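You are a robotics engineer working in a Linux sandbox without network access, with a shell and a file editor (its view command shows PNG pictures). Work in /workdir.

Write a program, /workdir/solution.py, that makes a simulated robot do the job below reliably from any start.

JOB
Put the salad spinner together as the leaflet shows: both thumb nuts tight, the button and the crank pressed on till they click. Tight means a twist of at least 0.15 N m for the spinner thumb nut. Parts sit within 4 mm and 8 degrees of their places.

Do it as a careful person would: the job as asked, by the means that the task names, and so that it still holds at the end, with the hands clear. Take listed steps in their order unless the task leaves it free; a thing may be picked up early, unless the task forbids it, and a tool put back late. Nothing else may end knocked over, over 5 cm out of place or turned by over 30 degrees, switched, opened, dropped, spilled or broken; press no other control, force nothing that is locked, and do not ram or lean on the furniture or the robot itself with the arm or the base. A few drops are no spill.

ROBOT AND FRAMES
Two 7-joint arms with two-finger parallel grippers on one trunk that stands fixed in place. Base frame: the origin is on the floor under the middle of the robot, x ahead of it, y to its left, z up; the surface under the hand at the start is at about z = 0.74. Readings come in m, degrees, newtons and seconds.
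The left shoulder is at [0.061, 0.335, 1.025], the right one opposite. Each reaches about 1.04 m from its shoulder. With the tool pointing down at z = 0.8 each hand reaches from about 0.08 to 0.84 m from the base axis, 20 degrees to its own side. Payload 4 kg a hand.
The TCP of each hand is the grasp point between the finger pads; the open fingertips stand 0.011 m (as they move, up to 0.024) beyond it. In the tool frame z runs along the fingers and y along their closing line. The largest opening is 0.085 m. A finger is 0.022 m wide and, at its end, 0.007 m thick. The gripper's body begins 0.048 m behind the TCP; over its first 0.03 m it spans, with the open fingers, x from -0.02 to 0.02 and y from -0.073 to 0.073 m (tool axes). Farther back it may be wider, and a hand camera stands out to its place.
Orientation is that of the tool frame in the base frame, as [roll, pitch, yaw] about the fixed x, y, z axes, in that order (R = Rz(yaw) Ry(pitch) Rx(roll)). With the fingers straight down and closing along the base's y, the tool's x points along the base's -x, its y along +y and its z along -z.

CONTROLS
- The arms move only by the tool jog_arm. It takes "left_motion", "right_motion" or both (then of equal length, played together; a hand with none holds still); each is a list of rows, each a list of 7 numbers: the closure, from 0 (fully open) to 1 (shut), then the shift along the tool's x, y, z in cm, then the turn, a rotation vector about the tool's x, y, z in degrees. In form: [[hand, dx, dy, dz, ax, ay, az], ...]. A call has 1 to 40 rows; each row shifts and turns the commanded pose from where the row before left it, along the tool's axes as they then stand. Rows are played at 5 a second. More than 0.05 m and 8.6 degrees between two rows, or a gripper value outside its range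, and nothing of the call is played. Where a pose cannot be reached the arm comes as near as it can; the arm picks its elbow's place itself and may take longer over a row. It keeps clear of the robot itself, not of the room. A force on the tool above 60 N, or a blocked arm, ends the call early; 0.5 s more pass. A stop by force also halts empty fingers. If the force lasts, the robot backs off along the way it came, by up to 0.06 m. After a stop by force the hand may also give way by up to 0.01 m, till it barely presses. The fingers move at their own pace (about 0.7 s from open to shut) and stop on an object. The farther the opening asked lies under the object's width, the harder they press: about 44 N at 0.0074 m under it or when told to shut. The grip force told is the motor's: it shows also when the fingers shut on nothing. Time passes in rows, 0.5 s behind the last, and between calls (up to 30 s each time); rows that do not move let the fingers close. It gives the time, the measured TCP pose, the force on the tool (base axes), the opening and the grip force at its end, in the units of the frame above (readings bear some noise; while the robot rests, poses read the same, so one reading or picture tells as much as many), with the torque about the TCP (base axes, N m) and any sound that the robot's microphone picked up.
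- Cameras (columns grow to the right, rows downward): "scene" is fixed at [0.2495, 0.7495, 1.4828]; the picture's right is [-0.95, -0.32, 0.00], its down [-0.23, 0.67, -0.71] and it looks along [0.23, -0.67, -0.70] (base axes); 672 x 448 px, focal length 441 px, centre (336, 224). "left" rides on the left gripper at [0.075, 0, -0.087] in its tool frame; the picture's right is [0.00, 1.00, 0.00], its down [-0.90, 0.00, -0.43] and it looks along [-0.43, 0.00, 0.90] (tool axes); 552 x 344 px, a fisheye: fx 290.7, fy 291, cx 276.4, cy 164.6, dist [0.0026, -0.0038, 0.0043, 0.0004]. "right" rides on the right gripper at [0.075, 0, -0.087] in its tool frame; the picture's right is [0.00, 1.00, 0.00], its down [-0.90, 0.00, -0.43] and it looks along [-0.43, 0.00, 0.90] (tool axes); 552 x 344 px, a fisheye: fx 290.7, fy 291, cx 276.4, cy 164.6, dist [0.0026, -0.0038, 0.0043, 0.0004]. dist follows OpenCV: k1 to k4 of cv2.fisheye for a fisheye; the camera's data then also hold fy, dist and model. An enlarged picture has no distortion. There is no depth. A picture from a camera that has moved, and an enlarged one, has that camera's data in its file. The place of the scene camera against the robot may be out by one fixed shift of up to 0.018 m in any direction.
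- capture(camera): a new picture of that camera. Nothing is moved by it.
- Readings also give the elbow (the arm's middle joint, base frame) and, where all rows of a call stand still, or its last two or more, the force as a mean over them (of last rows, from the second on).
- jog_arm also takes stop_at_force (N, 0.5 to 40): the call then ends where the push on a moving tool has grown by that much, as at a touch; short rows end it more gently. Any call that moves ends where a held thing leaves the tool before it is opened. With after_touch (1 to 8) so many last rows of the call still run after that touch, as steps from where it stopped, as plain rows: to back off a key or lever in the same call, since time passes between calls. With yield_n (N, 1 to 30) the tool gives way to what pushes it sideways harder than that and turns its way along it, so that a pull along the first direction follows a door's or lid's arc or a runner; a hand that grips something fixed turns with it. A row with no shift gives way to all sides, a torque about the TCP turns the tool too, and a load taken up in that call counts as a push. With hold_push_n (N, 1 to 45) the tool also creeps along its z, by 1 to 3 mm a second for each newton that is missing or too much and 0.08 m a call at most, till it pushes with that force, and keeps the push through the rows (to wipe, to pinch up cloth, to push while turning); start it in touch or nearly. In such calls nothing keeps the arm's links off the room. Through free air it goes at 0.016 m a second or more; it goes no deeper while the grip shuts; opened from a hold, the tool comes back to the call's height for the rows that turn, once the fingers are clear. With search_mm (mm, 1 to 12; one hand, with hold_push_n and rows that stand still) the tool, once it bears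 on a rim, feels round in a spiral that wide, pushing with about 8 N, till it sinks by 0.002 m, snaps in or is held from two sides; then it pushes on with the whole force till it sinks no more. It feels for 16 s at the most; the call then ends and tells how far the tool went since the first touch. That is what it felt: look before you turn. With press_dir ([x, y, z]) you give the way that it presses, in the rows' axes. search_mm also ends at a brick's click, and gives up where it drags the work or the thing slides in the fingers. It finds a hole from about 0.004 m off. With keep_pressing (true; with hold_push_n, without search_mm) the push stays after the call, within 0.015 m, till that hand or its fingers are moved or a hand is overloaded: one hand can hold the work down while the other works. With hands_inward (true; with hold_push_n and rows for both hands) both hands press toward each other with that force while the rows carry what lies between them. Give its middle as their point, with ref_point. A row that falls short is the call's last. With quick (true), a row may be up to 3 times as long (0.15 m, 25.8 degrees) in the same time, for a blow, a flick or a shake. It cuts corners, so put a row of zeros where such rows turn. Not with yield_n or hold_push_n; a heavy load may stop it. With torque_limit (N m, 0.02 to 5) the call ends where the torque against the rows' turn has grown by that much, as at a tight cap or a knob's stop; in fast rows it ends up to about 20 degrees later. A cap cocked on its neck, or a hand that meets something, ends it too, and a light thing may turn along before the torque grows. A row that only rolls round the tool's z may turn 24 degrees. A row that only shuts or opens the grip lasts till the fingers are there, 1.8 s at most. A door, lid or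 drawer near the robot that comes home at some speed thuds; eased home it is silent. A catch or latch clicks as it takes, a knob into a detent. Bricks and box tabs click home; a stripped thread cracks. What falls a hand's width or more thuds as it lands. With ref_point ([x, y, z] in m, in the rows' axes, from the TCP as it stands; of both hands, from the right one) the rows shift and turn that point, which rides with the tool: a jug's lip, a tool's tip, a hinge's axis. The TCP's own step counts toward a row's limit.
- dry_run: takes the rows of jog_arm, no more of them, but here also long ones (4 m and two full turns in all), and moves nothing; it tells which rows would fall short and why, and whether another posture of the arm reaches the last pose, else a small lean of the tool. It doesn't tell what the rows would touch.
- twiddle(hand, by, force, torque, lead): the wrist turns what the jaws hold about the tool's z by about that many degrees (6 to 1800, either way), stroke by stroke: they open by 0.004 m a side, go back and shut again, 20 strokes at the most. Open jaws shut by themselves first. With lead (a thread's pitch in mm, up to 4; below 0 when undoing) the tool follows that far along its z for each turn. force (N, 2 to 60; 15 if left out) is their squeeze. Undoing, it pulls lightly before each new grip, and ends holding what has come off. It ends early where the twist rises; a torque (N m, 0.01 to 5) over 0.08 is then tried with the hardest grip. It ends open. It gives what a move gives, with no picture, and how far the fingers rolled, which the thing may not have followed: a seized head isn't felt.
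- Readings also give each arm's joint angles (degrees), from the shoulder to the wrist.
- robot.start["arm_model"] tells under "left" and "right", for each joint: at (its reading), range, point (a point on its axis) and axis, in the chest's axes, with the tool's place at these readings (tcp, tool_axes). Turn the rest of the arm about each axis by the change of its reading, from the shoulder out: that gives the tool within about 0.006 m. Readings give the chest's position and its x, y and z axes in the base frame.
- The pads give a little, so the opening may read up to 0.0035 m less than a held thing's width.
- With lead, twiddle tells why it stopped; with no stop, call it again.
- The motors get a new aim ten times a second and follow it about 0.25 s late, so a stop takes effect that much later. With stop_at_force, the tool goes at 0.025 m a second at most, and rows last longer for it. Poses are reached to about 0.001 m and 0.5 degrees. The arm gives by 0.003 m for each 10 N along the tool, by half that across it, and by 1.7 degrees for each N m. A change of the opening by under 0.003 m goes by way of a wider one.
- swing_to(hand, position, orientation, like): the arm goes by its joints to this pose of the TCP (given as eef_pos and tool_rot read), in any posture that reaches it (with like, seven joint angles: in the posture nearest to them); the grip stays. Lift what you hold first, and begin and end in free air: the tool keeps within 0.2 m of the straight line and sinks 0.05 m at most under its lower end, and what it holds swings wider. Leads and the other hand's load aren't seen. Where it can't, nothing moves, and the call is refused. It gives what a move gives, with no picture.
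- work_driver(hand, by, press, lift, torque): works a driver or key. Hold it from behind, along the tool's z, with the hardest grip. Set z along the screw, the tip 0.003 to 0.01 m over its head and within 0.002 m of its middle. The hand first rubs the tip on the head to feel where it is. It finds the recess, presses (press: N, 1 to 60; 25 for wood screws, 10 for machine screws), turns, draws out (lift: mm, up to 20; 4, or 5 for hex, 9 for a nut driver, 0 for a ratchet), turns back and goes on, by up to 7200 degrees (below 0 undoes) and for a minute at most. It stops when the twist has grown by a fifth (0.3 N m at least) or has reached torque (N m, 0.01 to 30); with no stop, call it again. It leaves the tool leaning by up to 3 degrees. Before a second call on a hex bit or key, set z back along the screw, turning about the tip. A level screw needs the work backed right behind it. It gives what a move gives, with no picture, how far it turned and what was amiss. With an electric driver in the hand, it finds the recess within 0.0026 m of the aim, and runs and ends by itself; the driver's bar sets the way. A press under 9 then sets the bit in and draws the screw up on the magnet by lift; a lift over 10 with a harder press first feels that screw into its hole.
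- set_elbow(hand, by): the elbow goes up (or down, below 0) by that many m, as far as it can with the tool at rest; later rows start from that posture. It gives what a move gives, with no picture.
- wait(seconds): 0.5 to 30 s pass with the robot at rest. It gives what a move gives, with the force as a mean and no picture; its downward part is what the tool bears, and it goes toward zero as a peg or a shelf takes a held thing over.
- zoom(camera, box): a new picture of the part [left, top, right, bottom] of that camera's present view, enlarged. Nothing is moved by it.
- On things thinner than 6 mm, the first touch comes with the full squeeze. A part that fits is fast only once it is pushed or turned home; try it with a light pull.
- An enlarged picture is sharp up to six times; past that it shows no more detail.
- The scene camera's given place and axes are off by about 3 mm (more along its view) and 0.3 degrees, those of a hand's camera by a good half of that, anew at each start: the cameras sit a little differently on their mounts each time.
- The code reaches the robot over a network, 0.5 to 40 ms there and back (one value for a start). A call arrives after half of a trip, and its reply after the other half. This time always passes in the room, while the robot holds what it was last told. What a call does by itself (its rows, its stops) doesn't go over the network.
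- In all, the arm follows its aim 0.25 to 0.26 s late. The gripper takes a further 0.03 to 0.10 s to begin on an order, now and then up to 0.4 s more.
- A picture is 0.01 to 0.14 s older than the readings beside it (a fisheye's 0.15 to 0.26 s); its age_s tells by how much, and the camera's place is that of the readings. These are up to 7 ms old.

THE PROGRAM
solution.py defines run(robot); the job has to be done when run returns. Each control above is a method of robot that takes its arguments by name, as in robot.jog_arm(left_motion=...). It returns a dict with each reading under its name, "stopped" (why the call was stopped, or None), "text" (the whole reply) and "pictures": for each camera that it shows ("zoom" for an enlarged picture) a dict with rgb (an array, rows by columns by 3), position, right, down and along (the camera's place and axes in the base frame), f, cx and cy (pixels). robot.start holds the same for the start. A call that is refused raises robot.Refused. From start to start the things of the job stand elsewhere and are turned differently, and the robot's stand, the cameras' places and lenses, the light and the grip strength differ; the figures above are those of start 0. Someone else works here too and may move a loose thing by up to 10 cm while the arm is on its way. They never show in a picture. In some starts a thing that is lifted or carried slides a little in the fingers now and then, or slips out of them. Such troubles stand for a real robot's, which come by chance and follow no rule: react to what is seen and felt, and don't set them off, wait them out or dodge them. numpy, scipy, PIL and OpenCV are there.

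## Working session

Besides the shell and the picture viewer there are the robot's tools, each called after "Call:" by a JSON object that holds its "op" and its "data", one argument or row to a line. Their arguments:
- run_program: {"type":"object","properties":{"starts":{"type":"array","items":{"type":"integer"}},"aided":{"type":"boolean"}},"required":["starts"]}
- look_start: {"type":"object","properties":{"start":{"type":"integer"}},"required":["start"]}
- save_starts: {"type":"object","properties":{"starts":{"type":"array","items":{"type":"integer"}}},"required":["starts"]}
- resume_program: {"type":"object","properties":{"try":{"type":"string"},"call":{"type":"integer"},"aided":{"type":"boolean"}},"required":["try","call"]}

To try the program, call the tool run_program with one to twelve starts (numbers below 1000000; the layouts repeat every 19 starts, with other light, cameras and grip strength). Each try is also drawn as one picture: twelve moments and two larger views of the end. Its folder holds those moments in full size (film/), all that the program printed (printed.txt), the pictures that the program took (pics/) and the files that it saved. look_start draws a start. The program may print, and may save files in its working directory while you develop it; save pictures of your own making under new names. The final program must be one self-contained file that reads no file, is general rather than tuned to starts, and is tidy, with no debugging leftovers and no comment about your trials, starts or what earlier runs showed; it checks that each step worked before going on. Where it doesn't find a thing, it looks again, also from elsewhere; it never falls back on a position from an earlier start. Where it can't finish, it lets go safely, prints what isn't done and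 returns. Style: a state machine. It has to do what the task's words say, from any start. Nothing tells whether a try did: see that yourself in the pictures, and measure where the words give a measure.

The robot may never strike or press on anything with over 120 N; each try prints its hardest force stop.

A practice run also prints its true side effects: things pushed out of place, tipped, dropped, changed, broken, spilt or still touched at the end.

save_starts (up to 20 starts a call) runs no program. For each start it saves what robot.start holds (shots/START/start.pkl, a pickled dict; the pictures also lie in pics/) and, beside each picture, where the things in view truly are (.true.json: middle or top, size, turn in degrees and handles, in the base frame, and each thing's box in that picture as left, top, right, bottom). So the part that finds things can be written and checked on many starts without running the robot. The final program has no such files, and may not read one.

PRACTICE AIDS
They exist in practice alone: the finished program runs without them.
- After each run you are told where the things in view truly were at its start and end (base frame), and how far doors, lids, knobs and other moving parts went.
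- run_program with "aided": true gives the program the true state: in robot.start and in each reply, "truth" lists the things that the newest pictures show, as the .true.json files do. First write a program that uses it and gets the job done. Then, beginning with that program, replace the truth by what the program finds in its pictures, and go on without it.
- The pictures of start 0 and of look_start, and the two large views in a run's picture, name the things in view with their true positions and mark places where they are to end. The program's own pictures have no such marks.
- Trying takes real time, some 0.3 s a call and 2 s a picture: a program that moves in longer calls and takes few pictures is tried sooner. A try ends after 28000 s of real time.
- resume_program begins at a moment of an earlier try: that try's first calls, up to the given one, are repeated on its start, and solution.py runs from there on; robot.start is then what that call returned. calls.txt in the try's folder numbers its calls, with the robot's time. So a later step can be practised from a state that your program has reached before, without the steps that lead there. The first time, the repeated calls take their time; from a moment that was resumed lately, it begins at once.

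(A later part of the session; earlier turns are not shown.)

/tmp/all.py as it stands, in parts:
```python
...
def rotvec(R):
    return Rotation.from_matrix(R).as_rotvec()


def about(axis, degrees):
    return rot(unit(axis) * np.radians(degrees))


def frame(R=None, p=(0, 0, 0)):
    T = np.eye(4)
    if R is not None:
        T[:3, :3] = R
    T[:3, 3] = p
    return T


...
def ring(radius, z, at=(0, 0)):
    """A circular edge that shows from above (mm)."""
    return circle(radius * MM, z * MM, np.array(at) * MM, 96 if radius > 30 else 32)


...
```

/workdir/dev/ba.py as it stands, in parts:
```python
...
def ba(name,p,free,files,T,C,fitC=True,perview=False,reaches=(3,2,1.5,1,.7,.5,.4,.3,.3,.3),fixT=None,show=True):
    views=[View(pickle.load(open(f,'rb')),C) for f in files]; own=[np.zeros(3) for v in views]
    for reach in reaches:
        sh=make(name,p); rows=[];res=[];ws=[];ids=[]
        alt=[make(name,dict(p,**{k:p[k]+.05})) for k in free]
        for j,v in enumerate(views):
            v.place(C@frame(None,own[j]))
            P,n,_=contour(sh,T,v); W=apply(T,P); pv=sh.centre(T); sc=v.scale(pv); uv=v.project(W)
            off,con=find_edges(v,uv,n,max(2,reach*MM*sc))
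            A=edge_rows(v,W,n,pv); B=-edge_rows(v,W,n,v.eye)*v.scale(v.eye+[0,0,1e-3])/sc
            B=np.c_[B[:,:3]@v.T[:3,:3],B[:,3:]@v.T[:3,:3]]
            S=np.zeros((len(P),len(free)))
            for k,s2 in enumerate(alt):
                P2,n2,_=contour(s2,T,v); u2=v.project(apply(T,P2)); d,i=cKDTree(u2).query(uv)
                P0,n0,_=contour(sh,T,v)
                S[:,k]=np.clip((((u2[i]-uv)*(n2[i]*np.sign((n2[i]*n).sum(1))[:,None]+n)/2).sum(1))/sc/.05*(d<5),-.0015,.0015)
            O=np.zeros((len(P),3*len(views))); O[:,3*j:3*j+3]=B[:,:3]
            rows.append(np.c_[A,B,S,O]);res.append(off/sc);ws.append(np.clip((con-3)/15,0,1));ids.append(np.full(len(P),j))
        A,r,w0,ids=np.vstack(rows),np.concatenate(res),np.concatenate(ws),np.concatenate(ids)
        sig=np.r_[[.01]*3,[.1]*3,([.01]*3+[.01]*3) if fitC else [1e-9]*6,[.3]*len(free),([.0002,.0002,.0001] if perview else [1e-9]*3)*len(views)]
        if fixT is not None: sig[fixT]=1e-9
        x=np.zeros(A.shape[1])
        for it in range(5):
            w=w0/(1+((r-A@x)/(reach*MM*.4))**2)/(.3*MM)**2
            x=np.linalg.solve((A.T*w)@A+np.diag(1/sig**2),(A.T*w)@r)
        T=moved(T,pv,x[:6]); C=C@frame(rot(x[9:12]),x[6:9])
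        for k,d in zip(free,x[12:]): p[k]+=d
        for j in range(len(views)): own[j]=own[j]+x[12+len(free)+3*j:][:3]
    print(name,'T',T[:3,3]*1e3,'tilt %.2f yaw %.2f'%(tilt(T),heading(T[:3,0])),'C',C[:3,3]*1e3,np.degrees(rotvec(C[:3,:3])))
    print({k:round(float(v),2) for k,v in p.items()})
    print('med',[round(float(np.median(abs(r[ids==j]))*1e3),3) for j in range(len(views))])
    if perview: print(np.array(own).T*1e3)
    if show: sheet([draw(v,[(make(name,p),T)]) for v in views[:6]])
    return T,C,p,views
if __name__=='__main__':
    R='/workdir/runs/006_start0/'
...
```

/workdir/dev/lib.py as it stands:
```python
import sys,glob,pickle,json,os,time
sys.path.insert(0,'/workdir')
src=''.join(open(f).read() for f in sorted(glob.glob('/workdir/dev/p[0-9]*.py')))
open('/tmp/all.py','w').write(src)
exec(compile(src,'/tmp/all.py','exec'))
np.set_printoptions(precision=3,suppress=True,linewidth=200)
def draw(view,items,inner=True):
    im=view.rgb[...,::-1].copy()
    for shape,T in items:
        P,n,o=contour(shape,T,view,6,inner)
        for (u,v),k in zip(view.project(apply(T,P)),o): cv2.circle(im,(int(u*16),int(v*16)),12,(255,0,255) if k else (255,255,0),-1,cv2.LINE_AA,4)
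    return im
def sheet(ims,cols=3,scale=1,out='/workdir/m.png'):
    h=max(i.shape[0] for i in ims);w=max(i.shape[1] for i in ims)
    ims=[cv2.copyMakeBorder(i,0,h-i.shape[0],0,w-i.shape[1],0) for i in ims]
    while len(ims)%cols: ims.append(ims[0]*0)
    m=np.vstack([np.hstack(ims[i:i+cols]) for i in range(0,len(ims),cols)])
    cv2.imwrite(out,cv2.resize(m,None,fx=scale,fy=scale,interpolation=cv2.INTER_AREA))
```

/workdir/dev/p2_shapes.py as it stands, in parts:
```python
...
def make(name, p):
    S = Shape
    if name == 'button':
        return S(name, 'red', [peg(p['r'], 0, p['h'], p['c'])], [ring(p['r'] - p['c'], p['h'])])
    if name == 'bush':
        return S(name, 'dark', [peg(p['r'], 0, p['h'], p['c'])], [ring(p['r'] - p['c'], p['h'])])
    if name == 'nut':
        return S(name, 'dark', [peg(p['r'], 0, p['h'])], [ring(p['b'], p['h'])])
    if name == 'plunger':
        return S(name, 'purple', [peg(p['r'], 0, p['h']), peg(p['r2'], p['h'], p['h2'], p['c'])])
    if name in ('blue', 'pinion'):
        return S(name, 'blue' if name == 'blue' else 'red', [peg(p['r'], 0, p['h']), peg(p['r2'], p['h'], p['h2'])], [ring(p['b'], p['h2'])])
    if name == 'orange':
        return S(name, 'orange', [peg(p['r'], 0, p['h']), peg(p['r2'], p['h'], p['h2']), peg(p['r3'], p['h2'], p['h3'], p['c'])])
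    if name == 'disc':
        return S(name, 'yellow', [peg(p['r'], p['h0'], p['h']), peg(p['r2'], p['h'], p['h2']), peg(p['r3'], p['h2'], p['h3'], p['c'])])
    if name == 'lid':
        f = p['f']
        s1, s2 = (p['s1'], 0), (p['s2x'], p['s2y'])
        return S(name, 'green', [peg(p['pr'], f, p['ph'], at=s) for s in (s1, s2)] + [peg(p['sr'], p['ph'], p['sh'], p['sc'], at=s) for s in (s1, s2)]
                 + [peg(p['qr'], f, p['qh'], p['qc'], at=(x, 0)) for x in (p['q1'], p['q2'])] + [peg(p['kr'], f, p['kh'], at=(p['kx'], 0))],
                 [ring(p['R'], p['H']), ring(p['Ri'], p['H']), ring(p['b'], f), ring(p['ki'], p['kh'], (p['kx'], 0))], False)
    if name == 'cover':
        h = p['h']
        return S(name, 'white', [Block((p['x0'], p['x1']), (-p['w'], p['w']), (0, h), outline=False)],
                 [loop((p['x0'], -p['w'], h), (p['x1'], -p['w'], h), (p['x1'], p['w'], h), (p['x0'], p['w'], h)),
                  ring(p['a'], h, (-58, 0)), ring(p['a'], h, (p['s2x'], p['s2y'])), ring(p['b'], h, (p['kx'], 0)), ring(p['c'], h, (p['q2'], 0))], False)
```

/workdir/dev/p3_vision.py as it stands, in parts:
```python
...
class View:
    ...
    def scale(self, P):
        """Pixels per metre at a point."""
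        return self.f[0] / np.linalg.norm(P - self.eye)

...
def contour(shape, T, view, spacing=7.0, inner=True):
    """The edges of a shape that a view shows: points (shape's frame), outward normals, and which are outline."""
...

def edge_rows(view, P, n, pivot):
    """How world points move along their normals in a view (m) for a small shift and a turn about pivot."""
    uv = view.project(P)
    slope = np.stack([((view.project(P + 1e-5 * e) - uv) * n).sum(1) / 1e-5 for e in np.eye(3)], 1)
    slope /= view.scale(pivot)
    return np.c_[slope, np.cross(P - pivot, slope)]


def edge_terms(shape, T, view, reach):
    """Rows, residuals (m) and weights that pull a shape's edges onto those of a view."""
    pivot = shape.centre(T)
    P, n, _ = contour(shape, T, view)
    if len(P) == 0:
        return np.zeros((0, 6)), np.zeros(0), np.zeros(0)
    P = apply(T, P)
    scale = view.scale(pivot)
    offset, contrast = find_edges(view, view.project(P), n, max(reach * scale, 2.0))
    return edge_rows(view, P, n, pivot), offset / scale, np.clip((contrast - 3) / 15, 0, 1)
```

View /workdir/m.png

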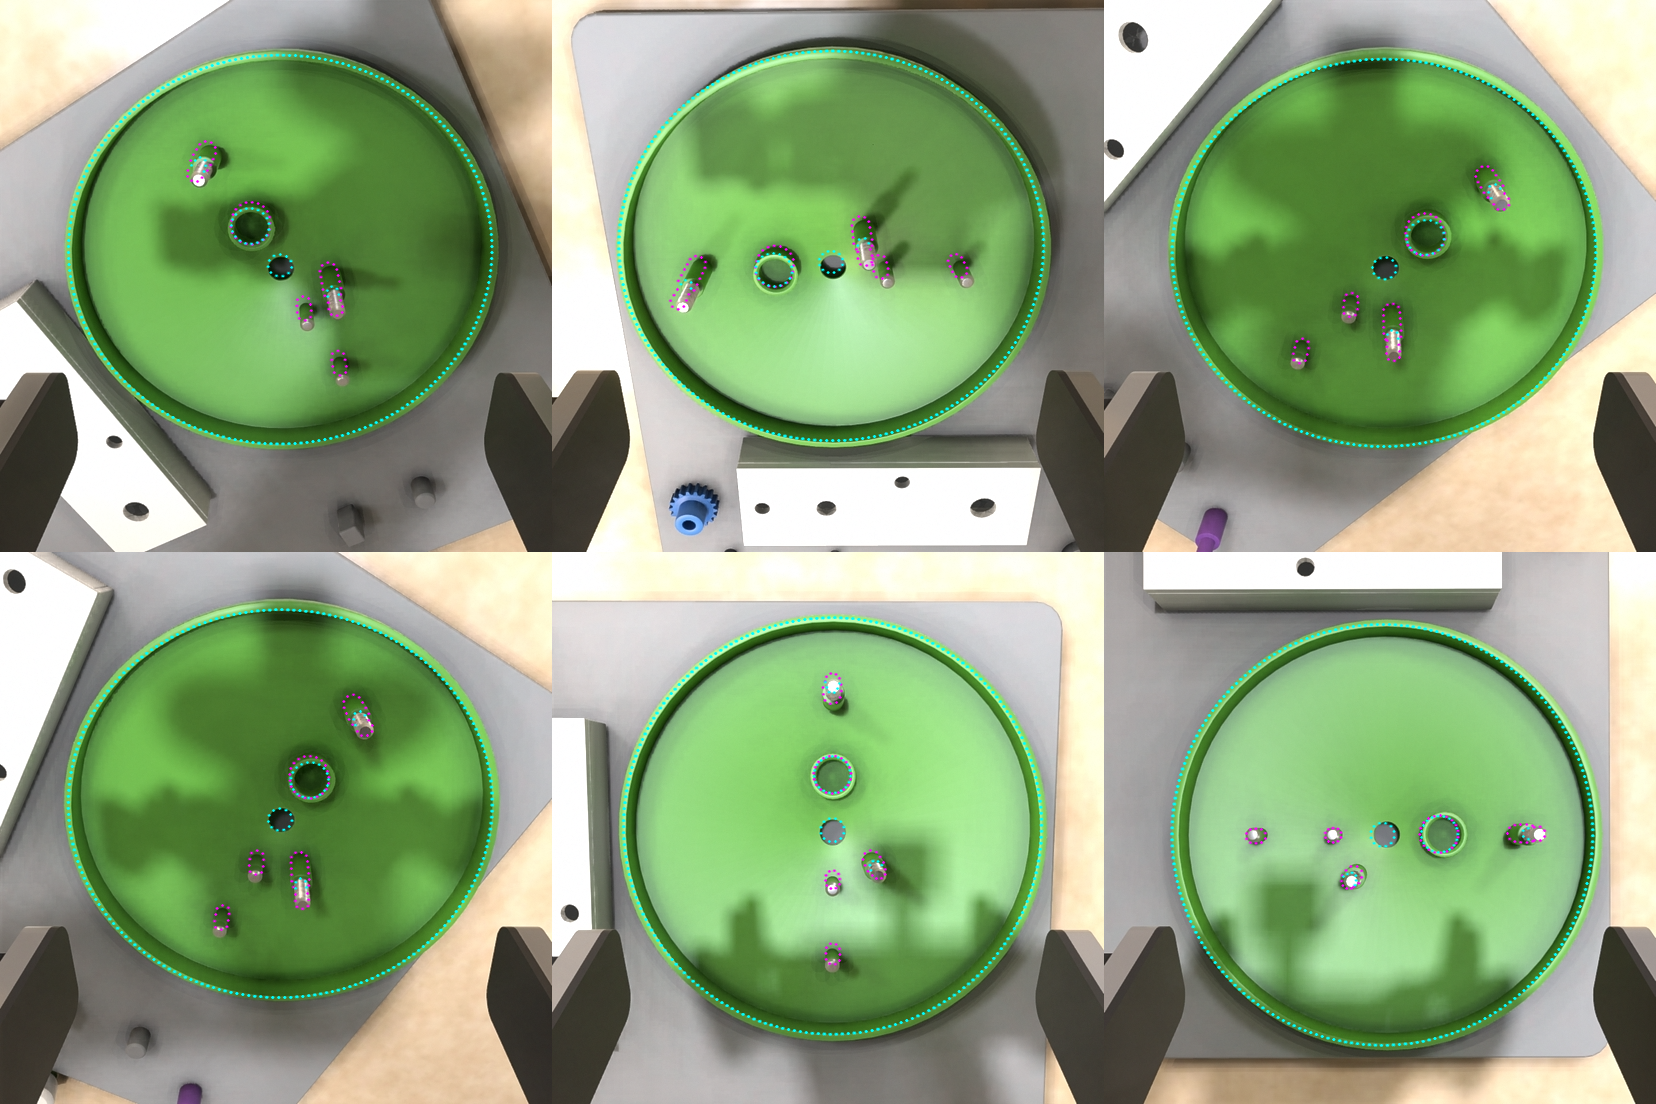

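```bash
cd /workdir/dev; python3 - <<'EOF'
s=open('p3_vision.py').read()
s=s.replace("def edge_rows(view, P, n, pivot):","def edge_rows(view, P, n, pivot, scale):").replace("    slope /= view.scale(pivot)\n","    slope /= scale\n").replace("edge_rows(view, P, n, pivot), offset","edge_rows(view, P, n, pivot, scale), offset")
open('p3_vision.py','w').write(s)
s=open('p2_shapes.py').read()
s=s.replace("    if name == 'lid':","    if name == 'lidout':\n        return S(name, 'green', [peg(p['R'], p['z'], p['H'])])\n    if name == 'lid':")
open('p2_shapes.py','w').write(s)
s=open('ba.py').read()
s=s.replace("A=edge_rows(v,W,n,pv); B=-edge_rows(v,W,n,v.eye)*v.scale(v.eye+[0,0,1e-3])/sc","A=edge_rows(v,W,n,pv,sc); B=-edge_rows(v,W,n,v.eye,sc)").replace("                P0,n0,_=contour(sh,T,v)\n","")
s=s[:s.index("if __name__")]
open('ba.py','w').write(s)
EOF
cat > m1.py <<'EOF'
from ba import *
R='/workdir/runs/006_start0/'
fs=sorted(glob.glob(R+'drive_disc*.pkl'))
p=dict(r=76.5,h0=6,h=9,r2=11,h2=17,r3=4.5,h3=42,c=1.5)
T,C,p,_=ba('disc',p,[k for k in p if k!='h3'],fs,frame(None,[.377,.146,.748]),np.eye(4),reaches=(4,3,3,2,2,1.5,1,1,.7,.5,.4,.3,.3),show=False)
ba('disc',p,[],fs,T,C,perview=True,reaches=(.5,.4,.3),show=False)
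pickle.dump(C,open('Cl.pk','wb'))
fs=sorted(glob.glob(R+'brake_button*.pkl'))
p=dict(r=8,h=14,c=1)
ba('button',p,list(p),fs,frame(None,[.496,.292,.748]),C,fitC=False,show=False)
ba('button',p,list(p),fs,frame(None,[.496,.292,.748]),np.eye(4),show=False)
fs=sorted(glob.glob(R+'spinner_lid_*.pkl'))
p=dict(R=88,z=3,H=24)
T,C,p,_=ba('lidout',p,['R','z'],fs,frame(about(UP,-90),[.531,-.295,.748]),np.eye(4),reaches=(4,3,3,2,2,1.5,1,1,.7,.5,.4,.3,.3),show=False)
ba('lidout',p,[],fs,T,C,perview=True,reaches=(.5,.4,.3),show=False)
pickle.dump(C,open('Cr.pk','wb'))
EOF
time python3 m1.py
```

```text
disc T [376.036 146.494 746.926] tilt 0.08 yaw 1.05 C [-1.188  1.84  -1.17 ] [-0.072  0.217 -0.663]
{'r': 77.07, 'h0': 5.89, 'h': 8.05, 'r2': 11.97, 'h2': 17.5, 'r3': 4.48, 'h3': 42.0, 'c': 1.67}
med [0.055, 0.069, 0.093, 0.051, 0.124, 0.077, 0.097]
disc T [375.991 146.451 746.934] tilt 0.04 yaw 0.38 C [ 0.428  1.419 -1.23 ] [-0.149 -0.152 -0.031]
{'r': 77.07, 'h0': 5.89, 'h': 8.05, 'r2': 11.97, 'h2': 17.5, 'r3': 4.48, 'h3': 42.0, 'c': 1.67}
med [0.045, 0.029, 0.034, 0.041, 0.05, 0.037, 0.028]
[[ 0.076 -0.19  -0.058  0.02  -0.009 -0.138  0.301]
 [ 0.005  0.034  0.019  0.076 -0.197  0.078 -0.015]
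 [ 0.055  0.009 -0.021  0.18  -0.12  -0.025 -0.078]]
button T [495.33  292.376 746.832] tilt 0.99 yaw 3.20 C [-1.188  1.84  -1.17 ] [-0.072  0.217 -0.663]
{'r': 7.89, 'h': 13.34, 'c': -0.13}
med [0.116, 0.06, 0.174, 0.088, 0.229]
button T [495.141 292.511 746.895] tilt 0.65 yaw -4.30 C [3.395 2.5   2.39 ] [ 0.215 -1.257  1.591]
{'r': 7.82, 'h': 12.81, 'c': -0.03}
med [0.036, 0.077, 0.065, 0.165, 0.032]
lidout T [ 531.527 -294.361  746.485] tilt 0.24 yaw -92.88 C [-1.468 -1.398 -7.074] [-0.004 -0.018 -0.02 ]
{'R': 87.87, 'z': -0.67, 'H': 24.0}
med [0.367, 0.118, 0.123, 0.122, 0.037, 0.031, 0.124, 0.261]
lidout T [ 531.599 -294.385  746.283] tilt 0.03 yaw -92.99 C [-0.586 -1.527 -6.815] [-0.025 -0.201 -0.069]
{'R': 87.87, 'z': -0.67, 'H': 24.0}
med [0.031, 0.03, 0.036, 0.042, 0.027, 0.025, 0.047, 0.261]
[[-0.34   0.262  0.161 -0.071  0.081 -0.054 -0.063  0.023]
 [-0.089  0.106  0.042 -0.132  0.011  0.09   0.15  -0.178]
 [-0.097  0.08   0.056  0.057  0.056 -0.145 -0.069  0.063]]
real	0m5.916s
user	0m9.530s
sys	0m0.344s
```

```bash
cd /workdir/dev; python3 - <<'EOF'
s=open('ba.py').read()
s=s.replace("([.01]*3+[.01]*3) if fitC","([.0015]*3+[.003]*3) if fitC")
s=s.replace("x=np.zeros(A.shape[1])\n","x=np.zeros(A.shape[1]); x0=x*0\n        if fitC: x0[6:9]=-C[:3,3];x0[9:12]=-rotvec(C[:3,:3])\n        if perview: x0[12+len(free):]=-np.concatenate(own)\n        if sh.round or name=='lidout': A[:,3:6]-=np.outer(A[:,3:6]@T[:3,2],T[:3,2])\n")
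s=s.replace("(A.T*w)@r)","(A.T*w)@r+x0/sig**2)").replace("/(.3*MM)**2","/(1*MM)**2")
s=s.replace("        if fixT is not None","        if fixT is not None").replace("[.0002,.0002,.0001]","[.0003,.0003,.0002]")
open('ba.py','w').write(s)
EOF
cat > m1.py <<'EOF'
from ba import *
R='/workdir/runs/006_start0/';R4='/workdir/runs/004_start0/'
G=lambda *a:sum([sorted(glob.glob(x)) for x in a],[])
RR=(4,3,3,2,2,1.5,1,1,.7,.5,.4,.3,.3)
p=dict(r=76.5,h0=6,h=8,r2=12,h2=17,r3=4.5,h3=42,c=1.5)
T,Cl,p,_=ba('disc',p,[k for k in p if k!='h3'],G(R+'drive_disc*.pkl'),frame(None,[.377,.146,.748]),np.eye(4),reaches=RR,show=False)
pickle.dump(Cl,open('Cl.pk','wb'))
T,_,p,_=ba('disc',p,[k for k in p if k!='h3'],G(R+'drive_disc*.pkl',R4+'drive_disc*.pkl'),T,Cl,fitC=False,perview=True,reaches=RR[6:],show=False)
p=dict(R=88,z=0,H=24)
T,Cr,p,_=ba('lidout',p,['H'],G(R+'spinner_lid_*.pkl'),frame(about(UP,-90),[.531,-.295,.748]),np.eye(4),reaches=RR,show=False)
ba('lidout',p,['R','H'],G(R+'spinner_lid_*.pkl'),T,Cr,perview=True,reaches=(.5,.4,.3),show=False)
pickle.dump(Cr,open('Cr.pk','wb'))
ims=[]
def one(n,p,fs,pos,C,fix=(),yaw=0,rr=(2,1.5,1,1,.7,.5,.4,.3,.3)):
    T,_,p,v=ba(n,p,[k for k in p if k not in fix],fs,frame(about(UP,yaw),pos),C,fitC=False,perview=True,reaches=rr,show=False,fixT=[3,4])
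    ims.append(draw(v[-1],[(make(n,p),T)]))
one('button',dict(r=8,h=14,c=1),G(R+'brake_button*.pkl',R4+'brake_button*.pkl'),[.4953,.2924,.747],Cl)
one('bush',dict(r=8,h=16,c=1),G(R4+'pivot*.pkl'),[.3975,.403,.739],Cl)
one('nut',dict(r=12.3,h=14,b=3.3),G(R4+'spinner_thumb*.pkl'),[.4295,.308,.747],Cl)
one('plunger',dict(r=6.3,h=17,r2=4,h2=36,c=1.2),G(R4+'brake_pl*.pkl'),[.573,-.469,.747],Cr)
one('blue',dict(r=11,h=7,r2=7.3,h2=17,b=3.5),G(R+'blue*.pkl',R4+'blue*.pkl'),[.387,-.219,.747],Cr)
one('pinion',dict(r=9,h=7,r2=7.3,h2=17,b=4.8),G(R4+'red*.pkl'),[.304,-.538,.739],Cr)
one('orange',dict(r=19,h=7,r2=8.3,h2=17,r3=5.3,h3=40,c=1.7),G(R4+'orange*.pkl'),[.365,-.492,.747],Cr)
one('cover',dict(x0=-69,x1=77,w=26,h=23,a=3.8,s2x=12.5,s2y=17,b=5,kx=-24,c=6.3,q2=53),G(R+'gear_c*.pkl'),[.405,-.317,.747],Cr,yaw=-90,rr=RR)
p=dict(f=11,s1=-58,s2x=12.5,s2y=17,pr=4.3,ph=31,sr=3,sh=46,sc=1,qr=3,qh=26,qc=1,q1=21,q2=52,kr=9.4,kh=18,kx=-24,R=88,Ri=85,H=24,b=5.4,ki=7)
one('lid',p,G(R+'spinner_lidc*.pkl',R4+'spinner_lidA*.pkl',R4+'spinner_lidB*.pkl'),[.5315,-.2944,.747],Cr,yaw=-90,fix=('R','Ri','H'),rr=(1.5,1,1,1,.7,.7,.5,.5,.4,.3))
sheet(ims,3,.8)
EOF
time python3 m1.py | grep -v '^ *\[' 
```

```text
disc T [376.001 146.461 746.954] tilt 0.05 yaw 0.00 C [-0.175  1.642 -0.038] [-0.103 -0.022 -0.092]
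{'r': 76.72, 'h0': 5.96, 'h': 8.06, 'r2': 11.91, 'h2': 17.37, 'r3': 4.45, 'h3': 42.0, 'c': 1.88}
med [0.059, 0.106, 0.036, 0.056, 0.107, 0.083, 0.196]
disc T [376.095 146.48  746.874] tilt 0.10 yaw 0.00 C [-0.175  1.642 -0.038] [-0.103 -0.022 -0.092]
{'r': 76.66, 'h0': 5.73, 'h': 8.27, 'r2': 11.9, 'h2': 17.59, 'r3': 4.44, 'h3': 42.0, 'c': 2.02}
med [0.046, 0.037, 0.034, 0.042, 0.058, 0.044, 0.035, 0.621, 0.043, 0.171, 0.068]
lidout T [ 532.722 -295.419  744.769] tilt 2.18 yaw -89.97 C [-1.452 -1.332 -1.795] [ 0.085 -0.109 -0.005]
{'R': 88.0, 'z': 0.0, 'H': 24.12}
med [0.339, 0.263, 0.445, 0.398, 0.429, 0.253, 0.805, 0.531]
lidout T [ 532.78  -295.302  744.789] tilt 1.94 yaw -89.98 C [-1.465 -1.224 -1.012] [ 0.092 -0.1   -0.001]
{'R': 87.69, 'z': 0.0, 'H': 24.15}
med [0.28, 0.269, 0.305, 0.385, 0.388, 0.246, 0.816, 0.468]
button T [495.177 292.445 746.82 ] tilt 0.00 yaw 0.00 C [-0.175  1.642 -0.038] [-0.103 -0.022 -0.092]
{'r': 7.87, 'h': 13.17, 'c': -0.08}
med [0.034, 0.055, 0.041, 0.057, 0.032, 0.042, 0.08]
bush T [397.904 402.449 738.368] tilt 0.00 yaw 0.00 C [-0.175  1.642 -0.038] [-0.103 -0.022 -0.092]
{'r': 7.79, 'h': 15.66, 'c': 0.01}
med [0.032, 0.104]
nut T [430.218 308.249 747.253] tilt 0.00 yaw 0.00 C [-0.175  1.642 -0.038] [-0.103 -0.022 -0.092]
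{'r': 12.33, 'h': 13.9, 'b': 3.3}
med [0.022, 0.113]
plunger T [ 572.192 -470.138  747.891] tilt 0.00 yaw 0.00 C [-1.452 -1.332 -1.795] [ 0.085 -0.109 -0.005]
{'r': 6.51, 'h': 17.76, 'r2': 3.99, 'h2': 36.17, 'c': 1.03}
med [0.193, 0.018]
blue T [ 387.062 -218.72   747.547] tilt 0.00 yaw 0.00 C [-1.452 -1.332 -1.795] [ 0.085 -0.109 -0.005]
{'r': 11.03, 'h': 7.5, 'r2': 7.59, 'h2': 17.48, 'b': 3.63}
med [0.228, 0.129, 0.122, 0.112, 0.092, 0.151, 0.094]
pinion T [ 303.943 -538.461  739.674] tilt 0.00 yaw 0.00 C [-1.452 -1.332 -1.795] [ 0.085 -0.109 -0.005]
{'r': 8.97, 'h': 7.57, 'r2': 7.57, 'h2': 17.62, 'b': 5.13}
med [0.086, 0.073]
orange T [ 365.146 -491.754  748.466] tilt 0.00 yaw 0.00 C [-1.452 -1.332 -1.795] [ 0.085 -0.109 -0.005]
{'r': 19.15, 'h': 7.51, 'r2': 9.17, 'h2': 17.25, 'r3': 5.58, 'h3': 40.53, 'c': 1.41}
med [0.099, 0.164]
cover T [ 405.284 -315.489  748.21 ] tilt 0.00 yaw -89.86 C [-1.452 -1.332 -1.795] [ 0.085 -0.109 -0.005]
{'x0': -69.2, 'x1': 79.17, 'w': 26.42, 'h': 23.0, 'a': 3.7, 's2x': 12.1, 's2y': 17.22, 'b': 4.93, 'kx': -25.43, 'c': 6.28, 'q2': 53.48}
med [0.037, 0.034, 0.038, 0.077, 0.079]
lid T [ 531.266 -294.731  747.239] tilt 0.00 yaw -90.08 C [-1.452 -1.332 -1.795] [ 0.085 -0.109 -0.005]
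{'f': 10.77, 's1': -56.94, 's2x': 13.38, 's2y': 17.32, 'pr': 4.49, 'ph': 31.14, 'sr': 2.96, 'sh': 46.39, 'sc': 0.72, 'qr': 3.0, 'qh': 25.61, 'qc': 1.25, 'q1': 22.53, 'q2': 51.65, 'kr': 9.19, 'kh': 17.8, 'kx': -23.7, 'R': 88.0, 'Ri': 85.0, 'H': 24.0, 'b': 5.48, 'ki': 7.14}
med [0.23, 0.167, 0.267, 0.123, 0.138, 0.227, 0.178, 0.214, 0.112]
real	0m36.988s
user	0m39.862s
sys	0m0.352s
```

View /workdir/m.png

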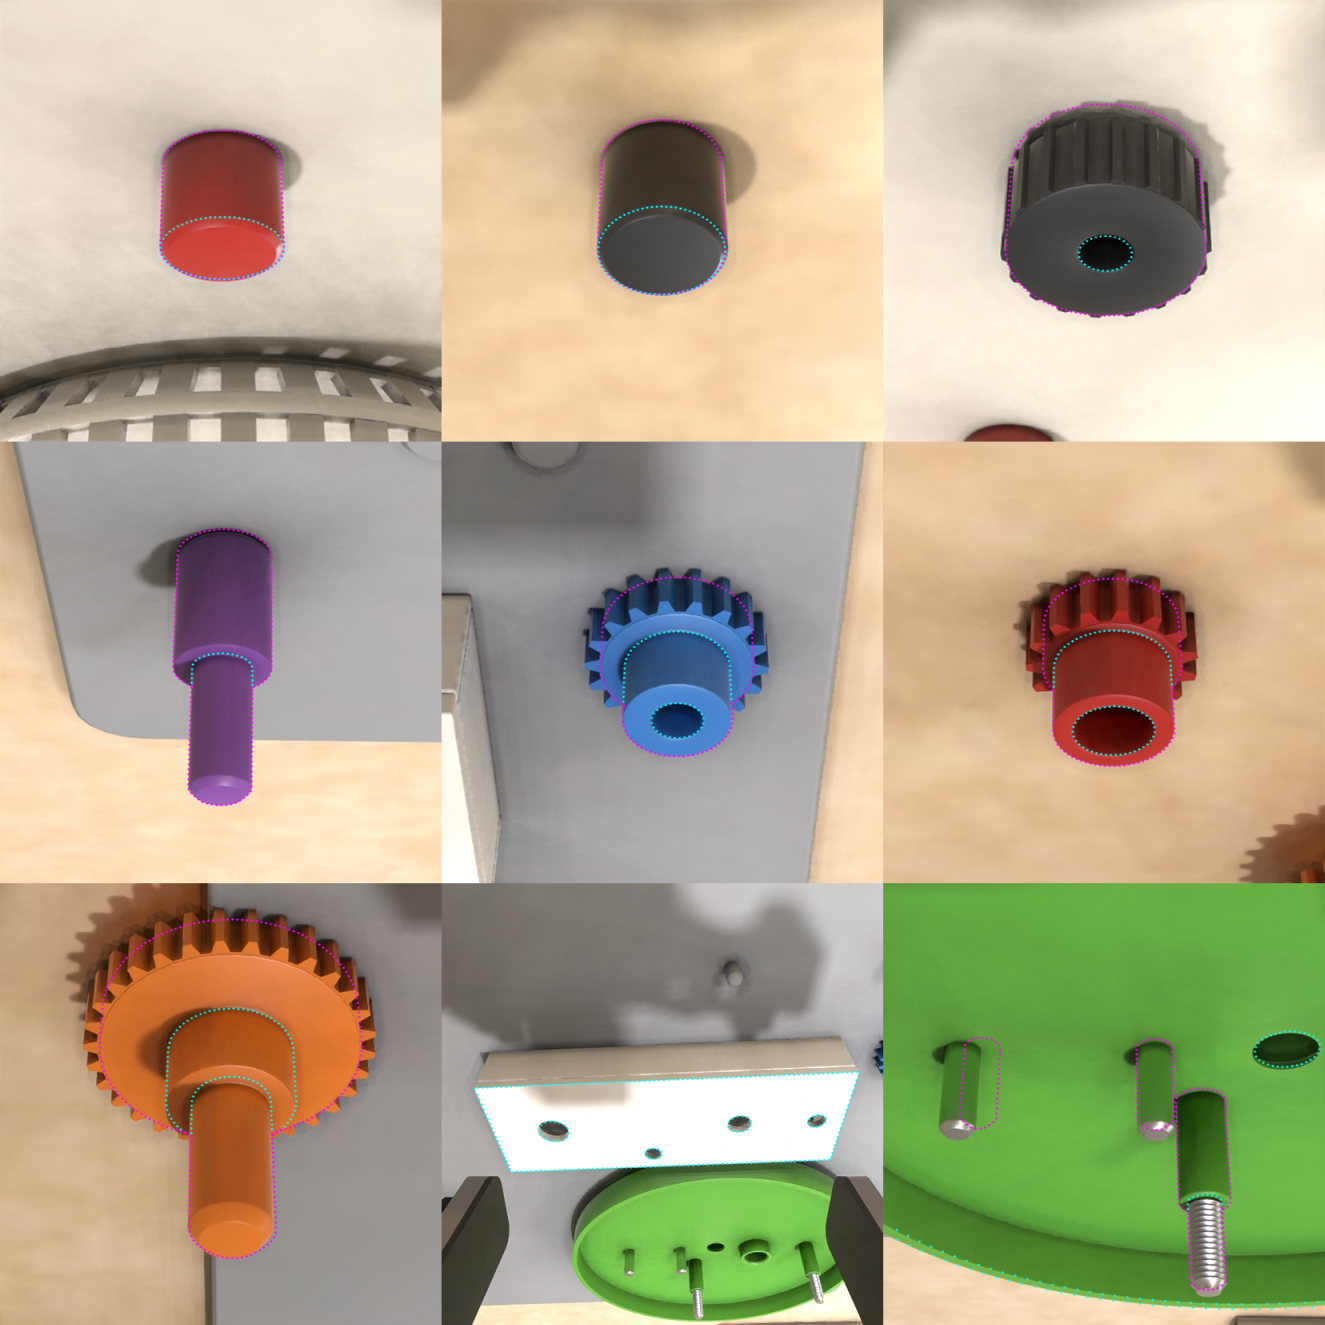

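```bash
cd /workdir/dev; python3 - <<'EOF'
s=open('p2_shapes.py').read()
s=s.replace("ring(p['a'], h, (-58, 0))","ring(p['a'], h, (p['s1'], 0))")
s=s.replace("    if name == 'lid':","""    if name == 'basket':
        return S(name, 'white', [peg(p['r'], p['f'], p['h'])], [ring(p['R'], p['H']), ring(p['Ri'], p['H'])])
    if name == 'bowl':
        return S(name, 'white', [peg(p['r'], p['f'], p['h'], p['c'])], [ring(p['R'], p['H']), ring(p['Ri'], p['H'])])
    if name == 'lid':""")
open('p2_shapes.py','w').write(s)
EOF
cat > m1.py <<'EOF'
from ba import *
R='/workdir/runs/006_start0/';R4='/workdir/runs/004_start0/'
G=lambda *a:sum([sorted(glob.glob(x)) for x in a],[])
RR=(4,3,3,2,2,1.5,1,1,.7,.5,.4,.3,.3)
Cl=pickle.load(open('Cl.pk','rb'))
p=dict(x0=-67,x1=79,w=26,h=23,a=3.7,s1=-56,s2x=13,s2y=17,b=5,kx=-24,c=6.3,q2=54)
T,Cr,p,_=ba('cover',p,['w','a','s1','s2x','s2y','b','kx','c','q2'],G(R+'gear_c*.pkl'),frame(about(UP,-90),[.405,-.315,.748]),np.eye(4),reaches=RR,show=False)
pickle.dump(Cr,open('Cr.pk','wb'))
ims=[]
def one(n,p,fs,pos,C,fix=(),yaw=0,rr=(2,1.5,1,1,.7,.5,.4,.3,.3),k=(-1,)):
    T,_,p,v=ba(n,p,[k for k in p if k not in fix],fs,frame(about(UP,yaw),pos),C,fitC=False,perview=True,reaches=rr,show=False,fixT=[3,4])
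    for i in k: ims.append(draw(v[i],[(make(n,p),T)]))
p=dict(f=11,s1=-56,s2x=13,s2y=17,pr=4.5,ph=31,sr=3,sh=46,sc=1,qr=3,qh=26,qc=1,q1=22,q2=54,kr=9.2,kh=18,kx=-24,R=88,Ri=85,H=24,b=5.4,ki=7)
one('lid',p,G(R+'spinner_lid*.pkl',R4+'spinner_lidA*.pkl',R4+'spinner_lidB*.pkl'),[.5312,-.2947,.748],Cr,yaw=-90,rr=(1.5,1,1,1,.7,.7,.5,.5,.4,.3),k=(-1,-3,6))
one('basket',dict(r=13,f=2,h=17,R=75.5,Ri=73,H=78),G(R4+'spinner_bask*.pkl'),[.6145,.2955,.747],Cl,fix=('H',),rr=RR,k=(1,))
one('bowl',dict(r=2.5,f=2,h=14,c=.7,R=85,Ri=83,H=100),G(R4+'spinner_bowl*.pkl'),[.384,-.075,.740],Cr,fix=('H',),rr=RR[3:],k=(1,3))
sheet(ims,3,.8)
EOF
time python3 m1.py | grep -v '^ *\[' 
```

```text
cover T [ 405.629 -314.409  748.093] tilt 0.26 yaw -89.85 C [-0.955 -1.266  1.37 ] [ 0.069 -0.11  -0.016]
{'x0': -67.0, 'x1': 79.0, 'w': 26.03, 'h': 23.0, 'a': 3.64, 's1': -56.04, 's2x': 12.95, 's2y': 16.96, 'b': 4.85, 'kx': -24.01, 'c': 5.98, 'q2': 53.54}
med [0.031, 0.062, 0.113, 0.125, 0.076]
lid T [ 531.581 -294.424  747.136] tilt 0.00 yaw -89.84 C [-0.955 -1.266  1.37 ] [ 0.069 -0.11  -0.016]
{'f': 10.97, 's1': -55.88, 's2x': 13.16, 's2y': 17.04, 'pr': 4.39, 'ph': 31.34, 'sr': 2.87, 'sh': 46.69, 'sc': 0.99, 'qr': 2.95, 'qh': 26.58, 'qc': 0.57, 'q1': 22.16, 'q2': 54.16, 'kr': 9.46, 'kh': 18.09, 'kx': -23.91, 'R': 88.01, 'Ri': 85.09, 'H': 22.79, 'b': 5.47, 'ki': 6.95}
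med [0.063, 0.07, 0.048, 0.047, 0.03, 0.037, 0.059, 0.099, 0.047, 0.05, 0.089, 0.044, 0.057, 0.263, 0.085, 0.263, 0.095]
basket T [615.016 295.618 747.062] tilt 0.00 yaw 0.00 C [-0.175  1.642 -0.038] [-0.103 -0.022 -0.092]
{'r': 13.7, 'f': 1.56, 'h': 16.76, 'R': 73.9, 'Ri': 73.87, 'H': 78.0}
med [0.446, 0.503, 0.156]
bowl T [384.198 -74.94  739.469] tilt 0.00 yaw 0.00 C [-0.955 -1.266  1.37 ] [ 0.069 -0.11  -0.016]
{'r': 1.91, 'f': 1.92, 'h': 13.8, 'c': 0.9, 'R': 85.07, 'Ri': 82.21, 'H': 100.0}
med [0.062, 0.537, 0.155, 0.316]
real	0m47.354s
user	0m48.581s
sys	0m0.522s
```

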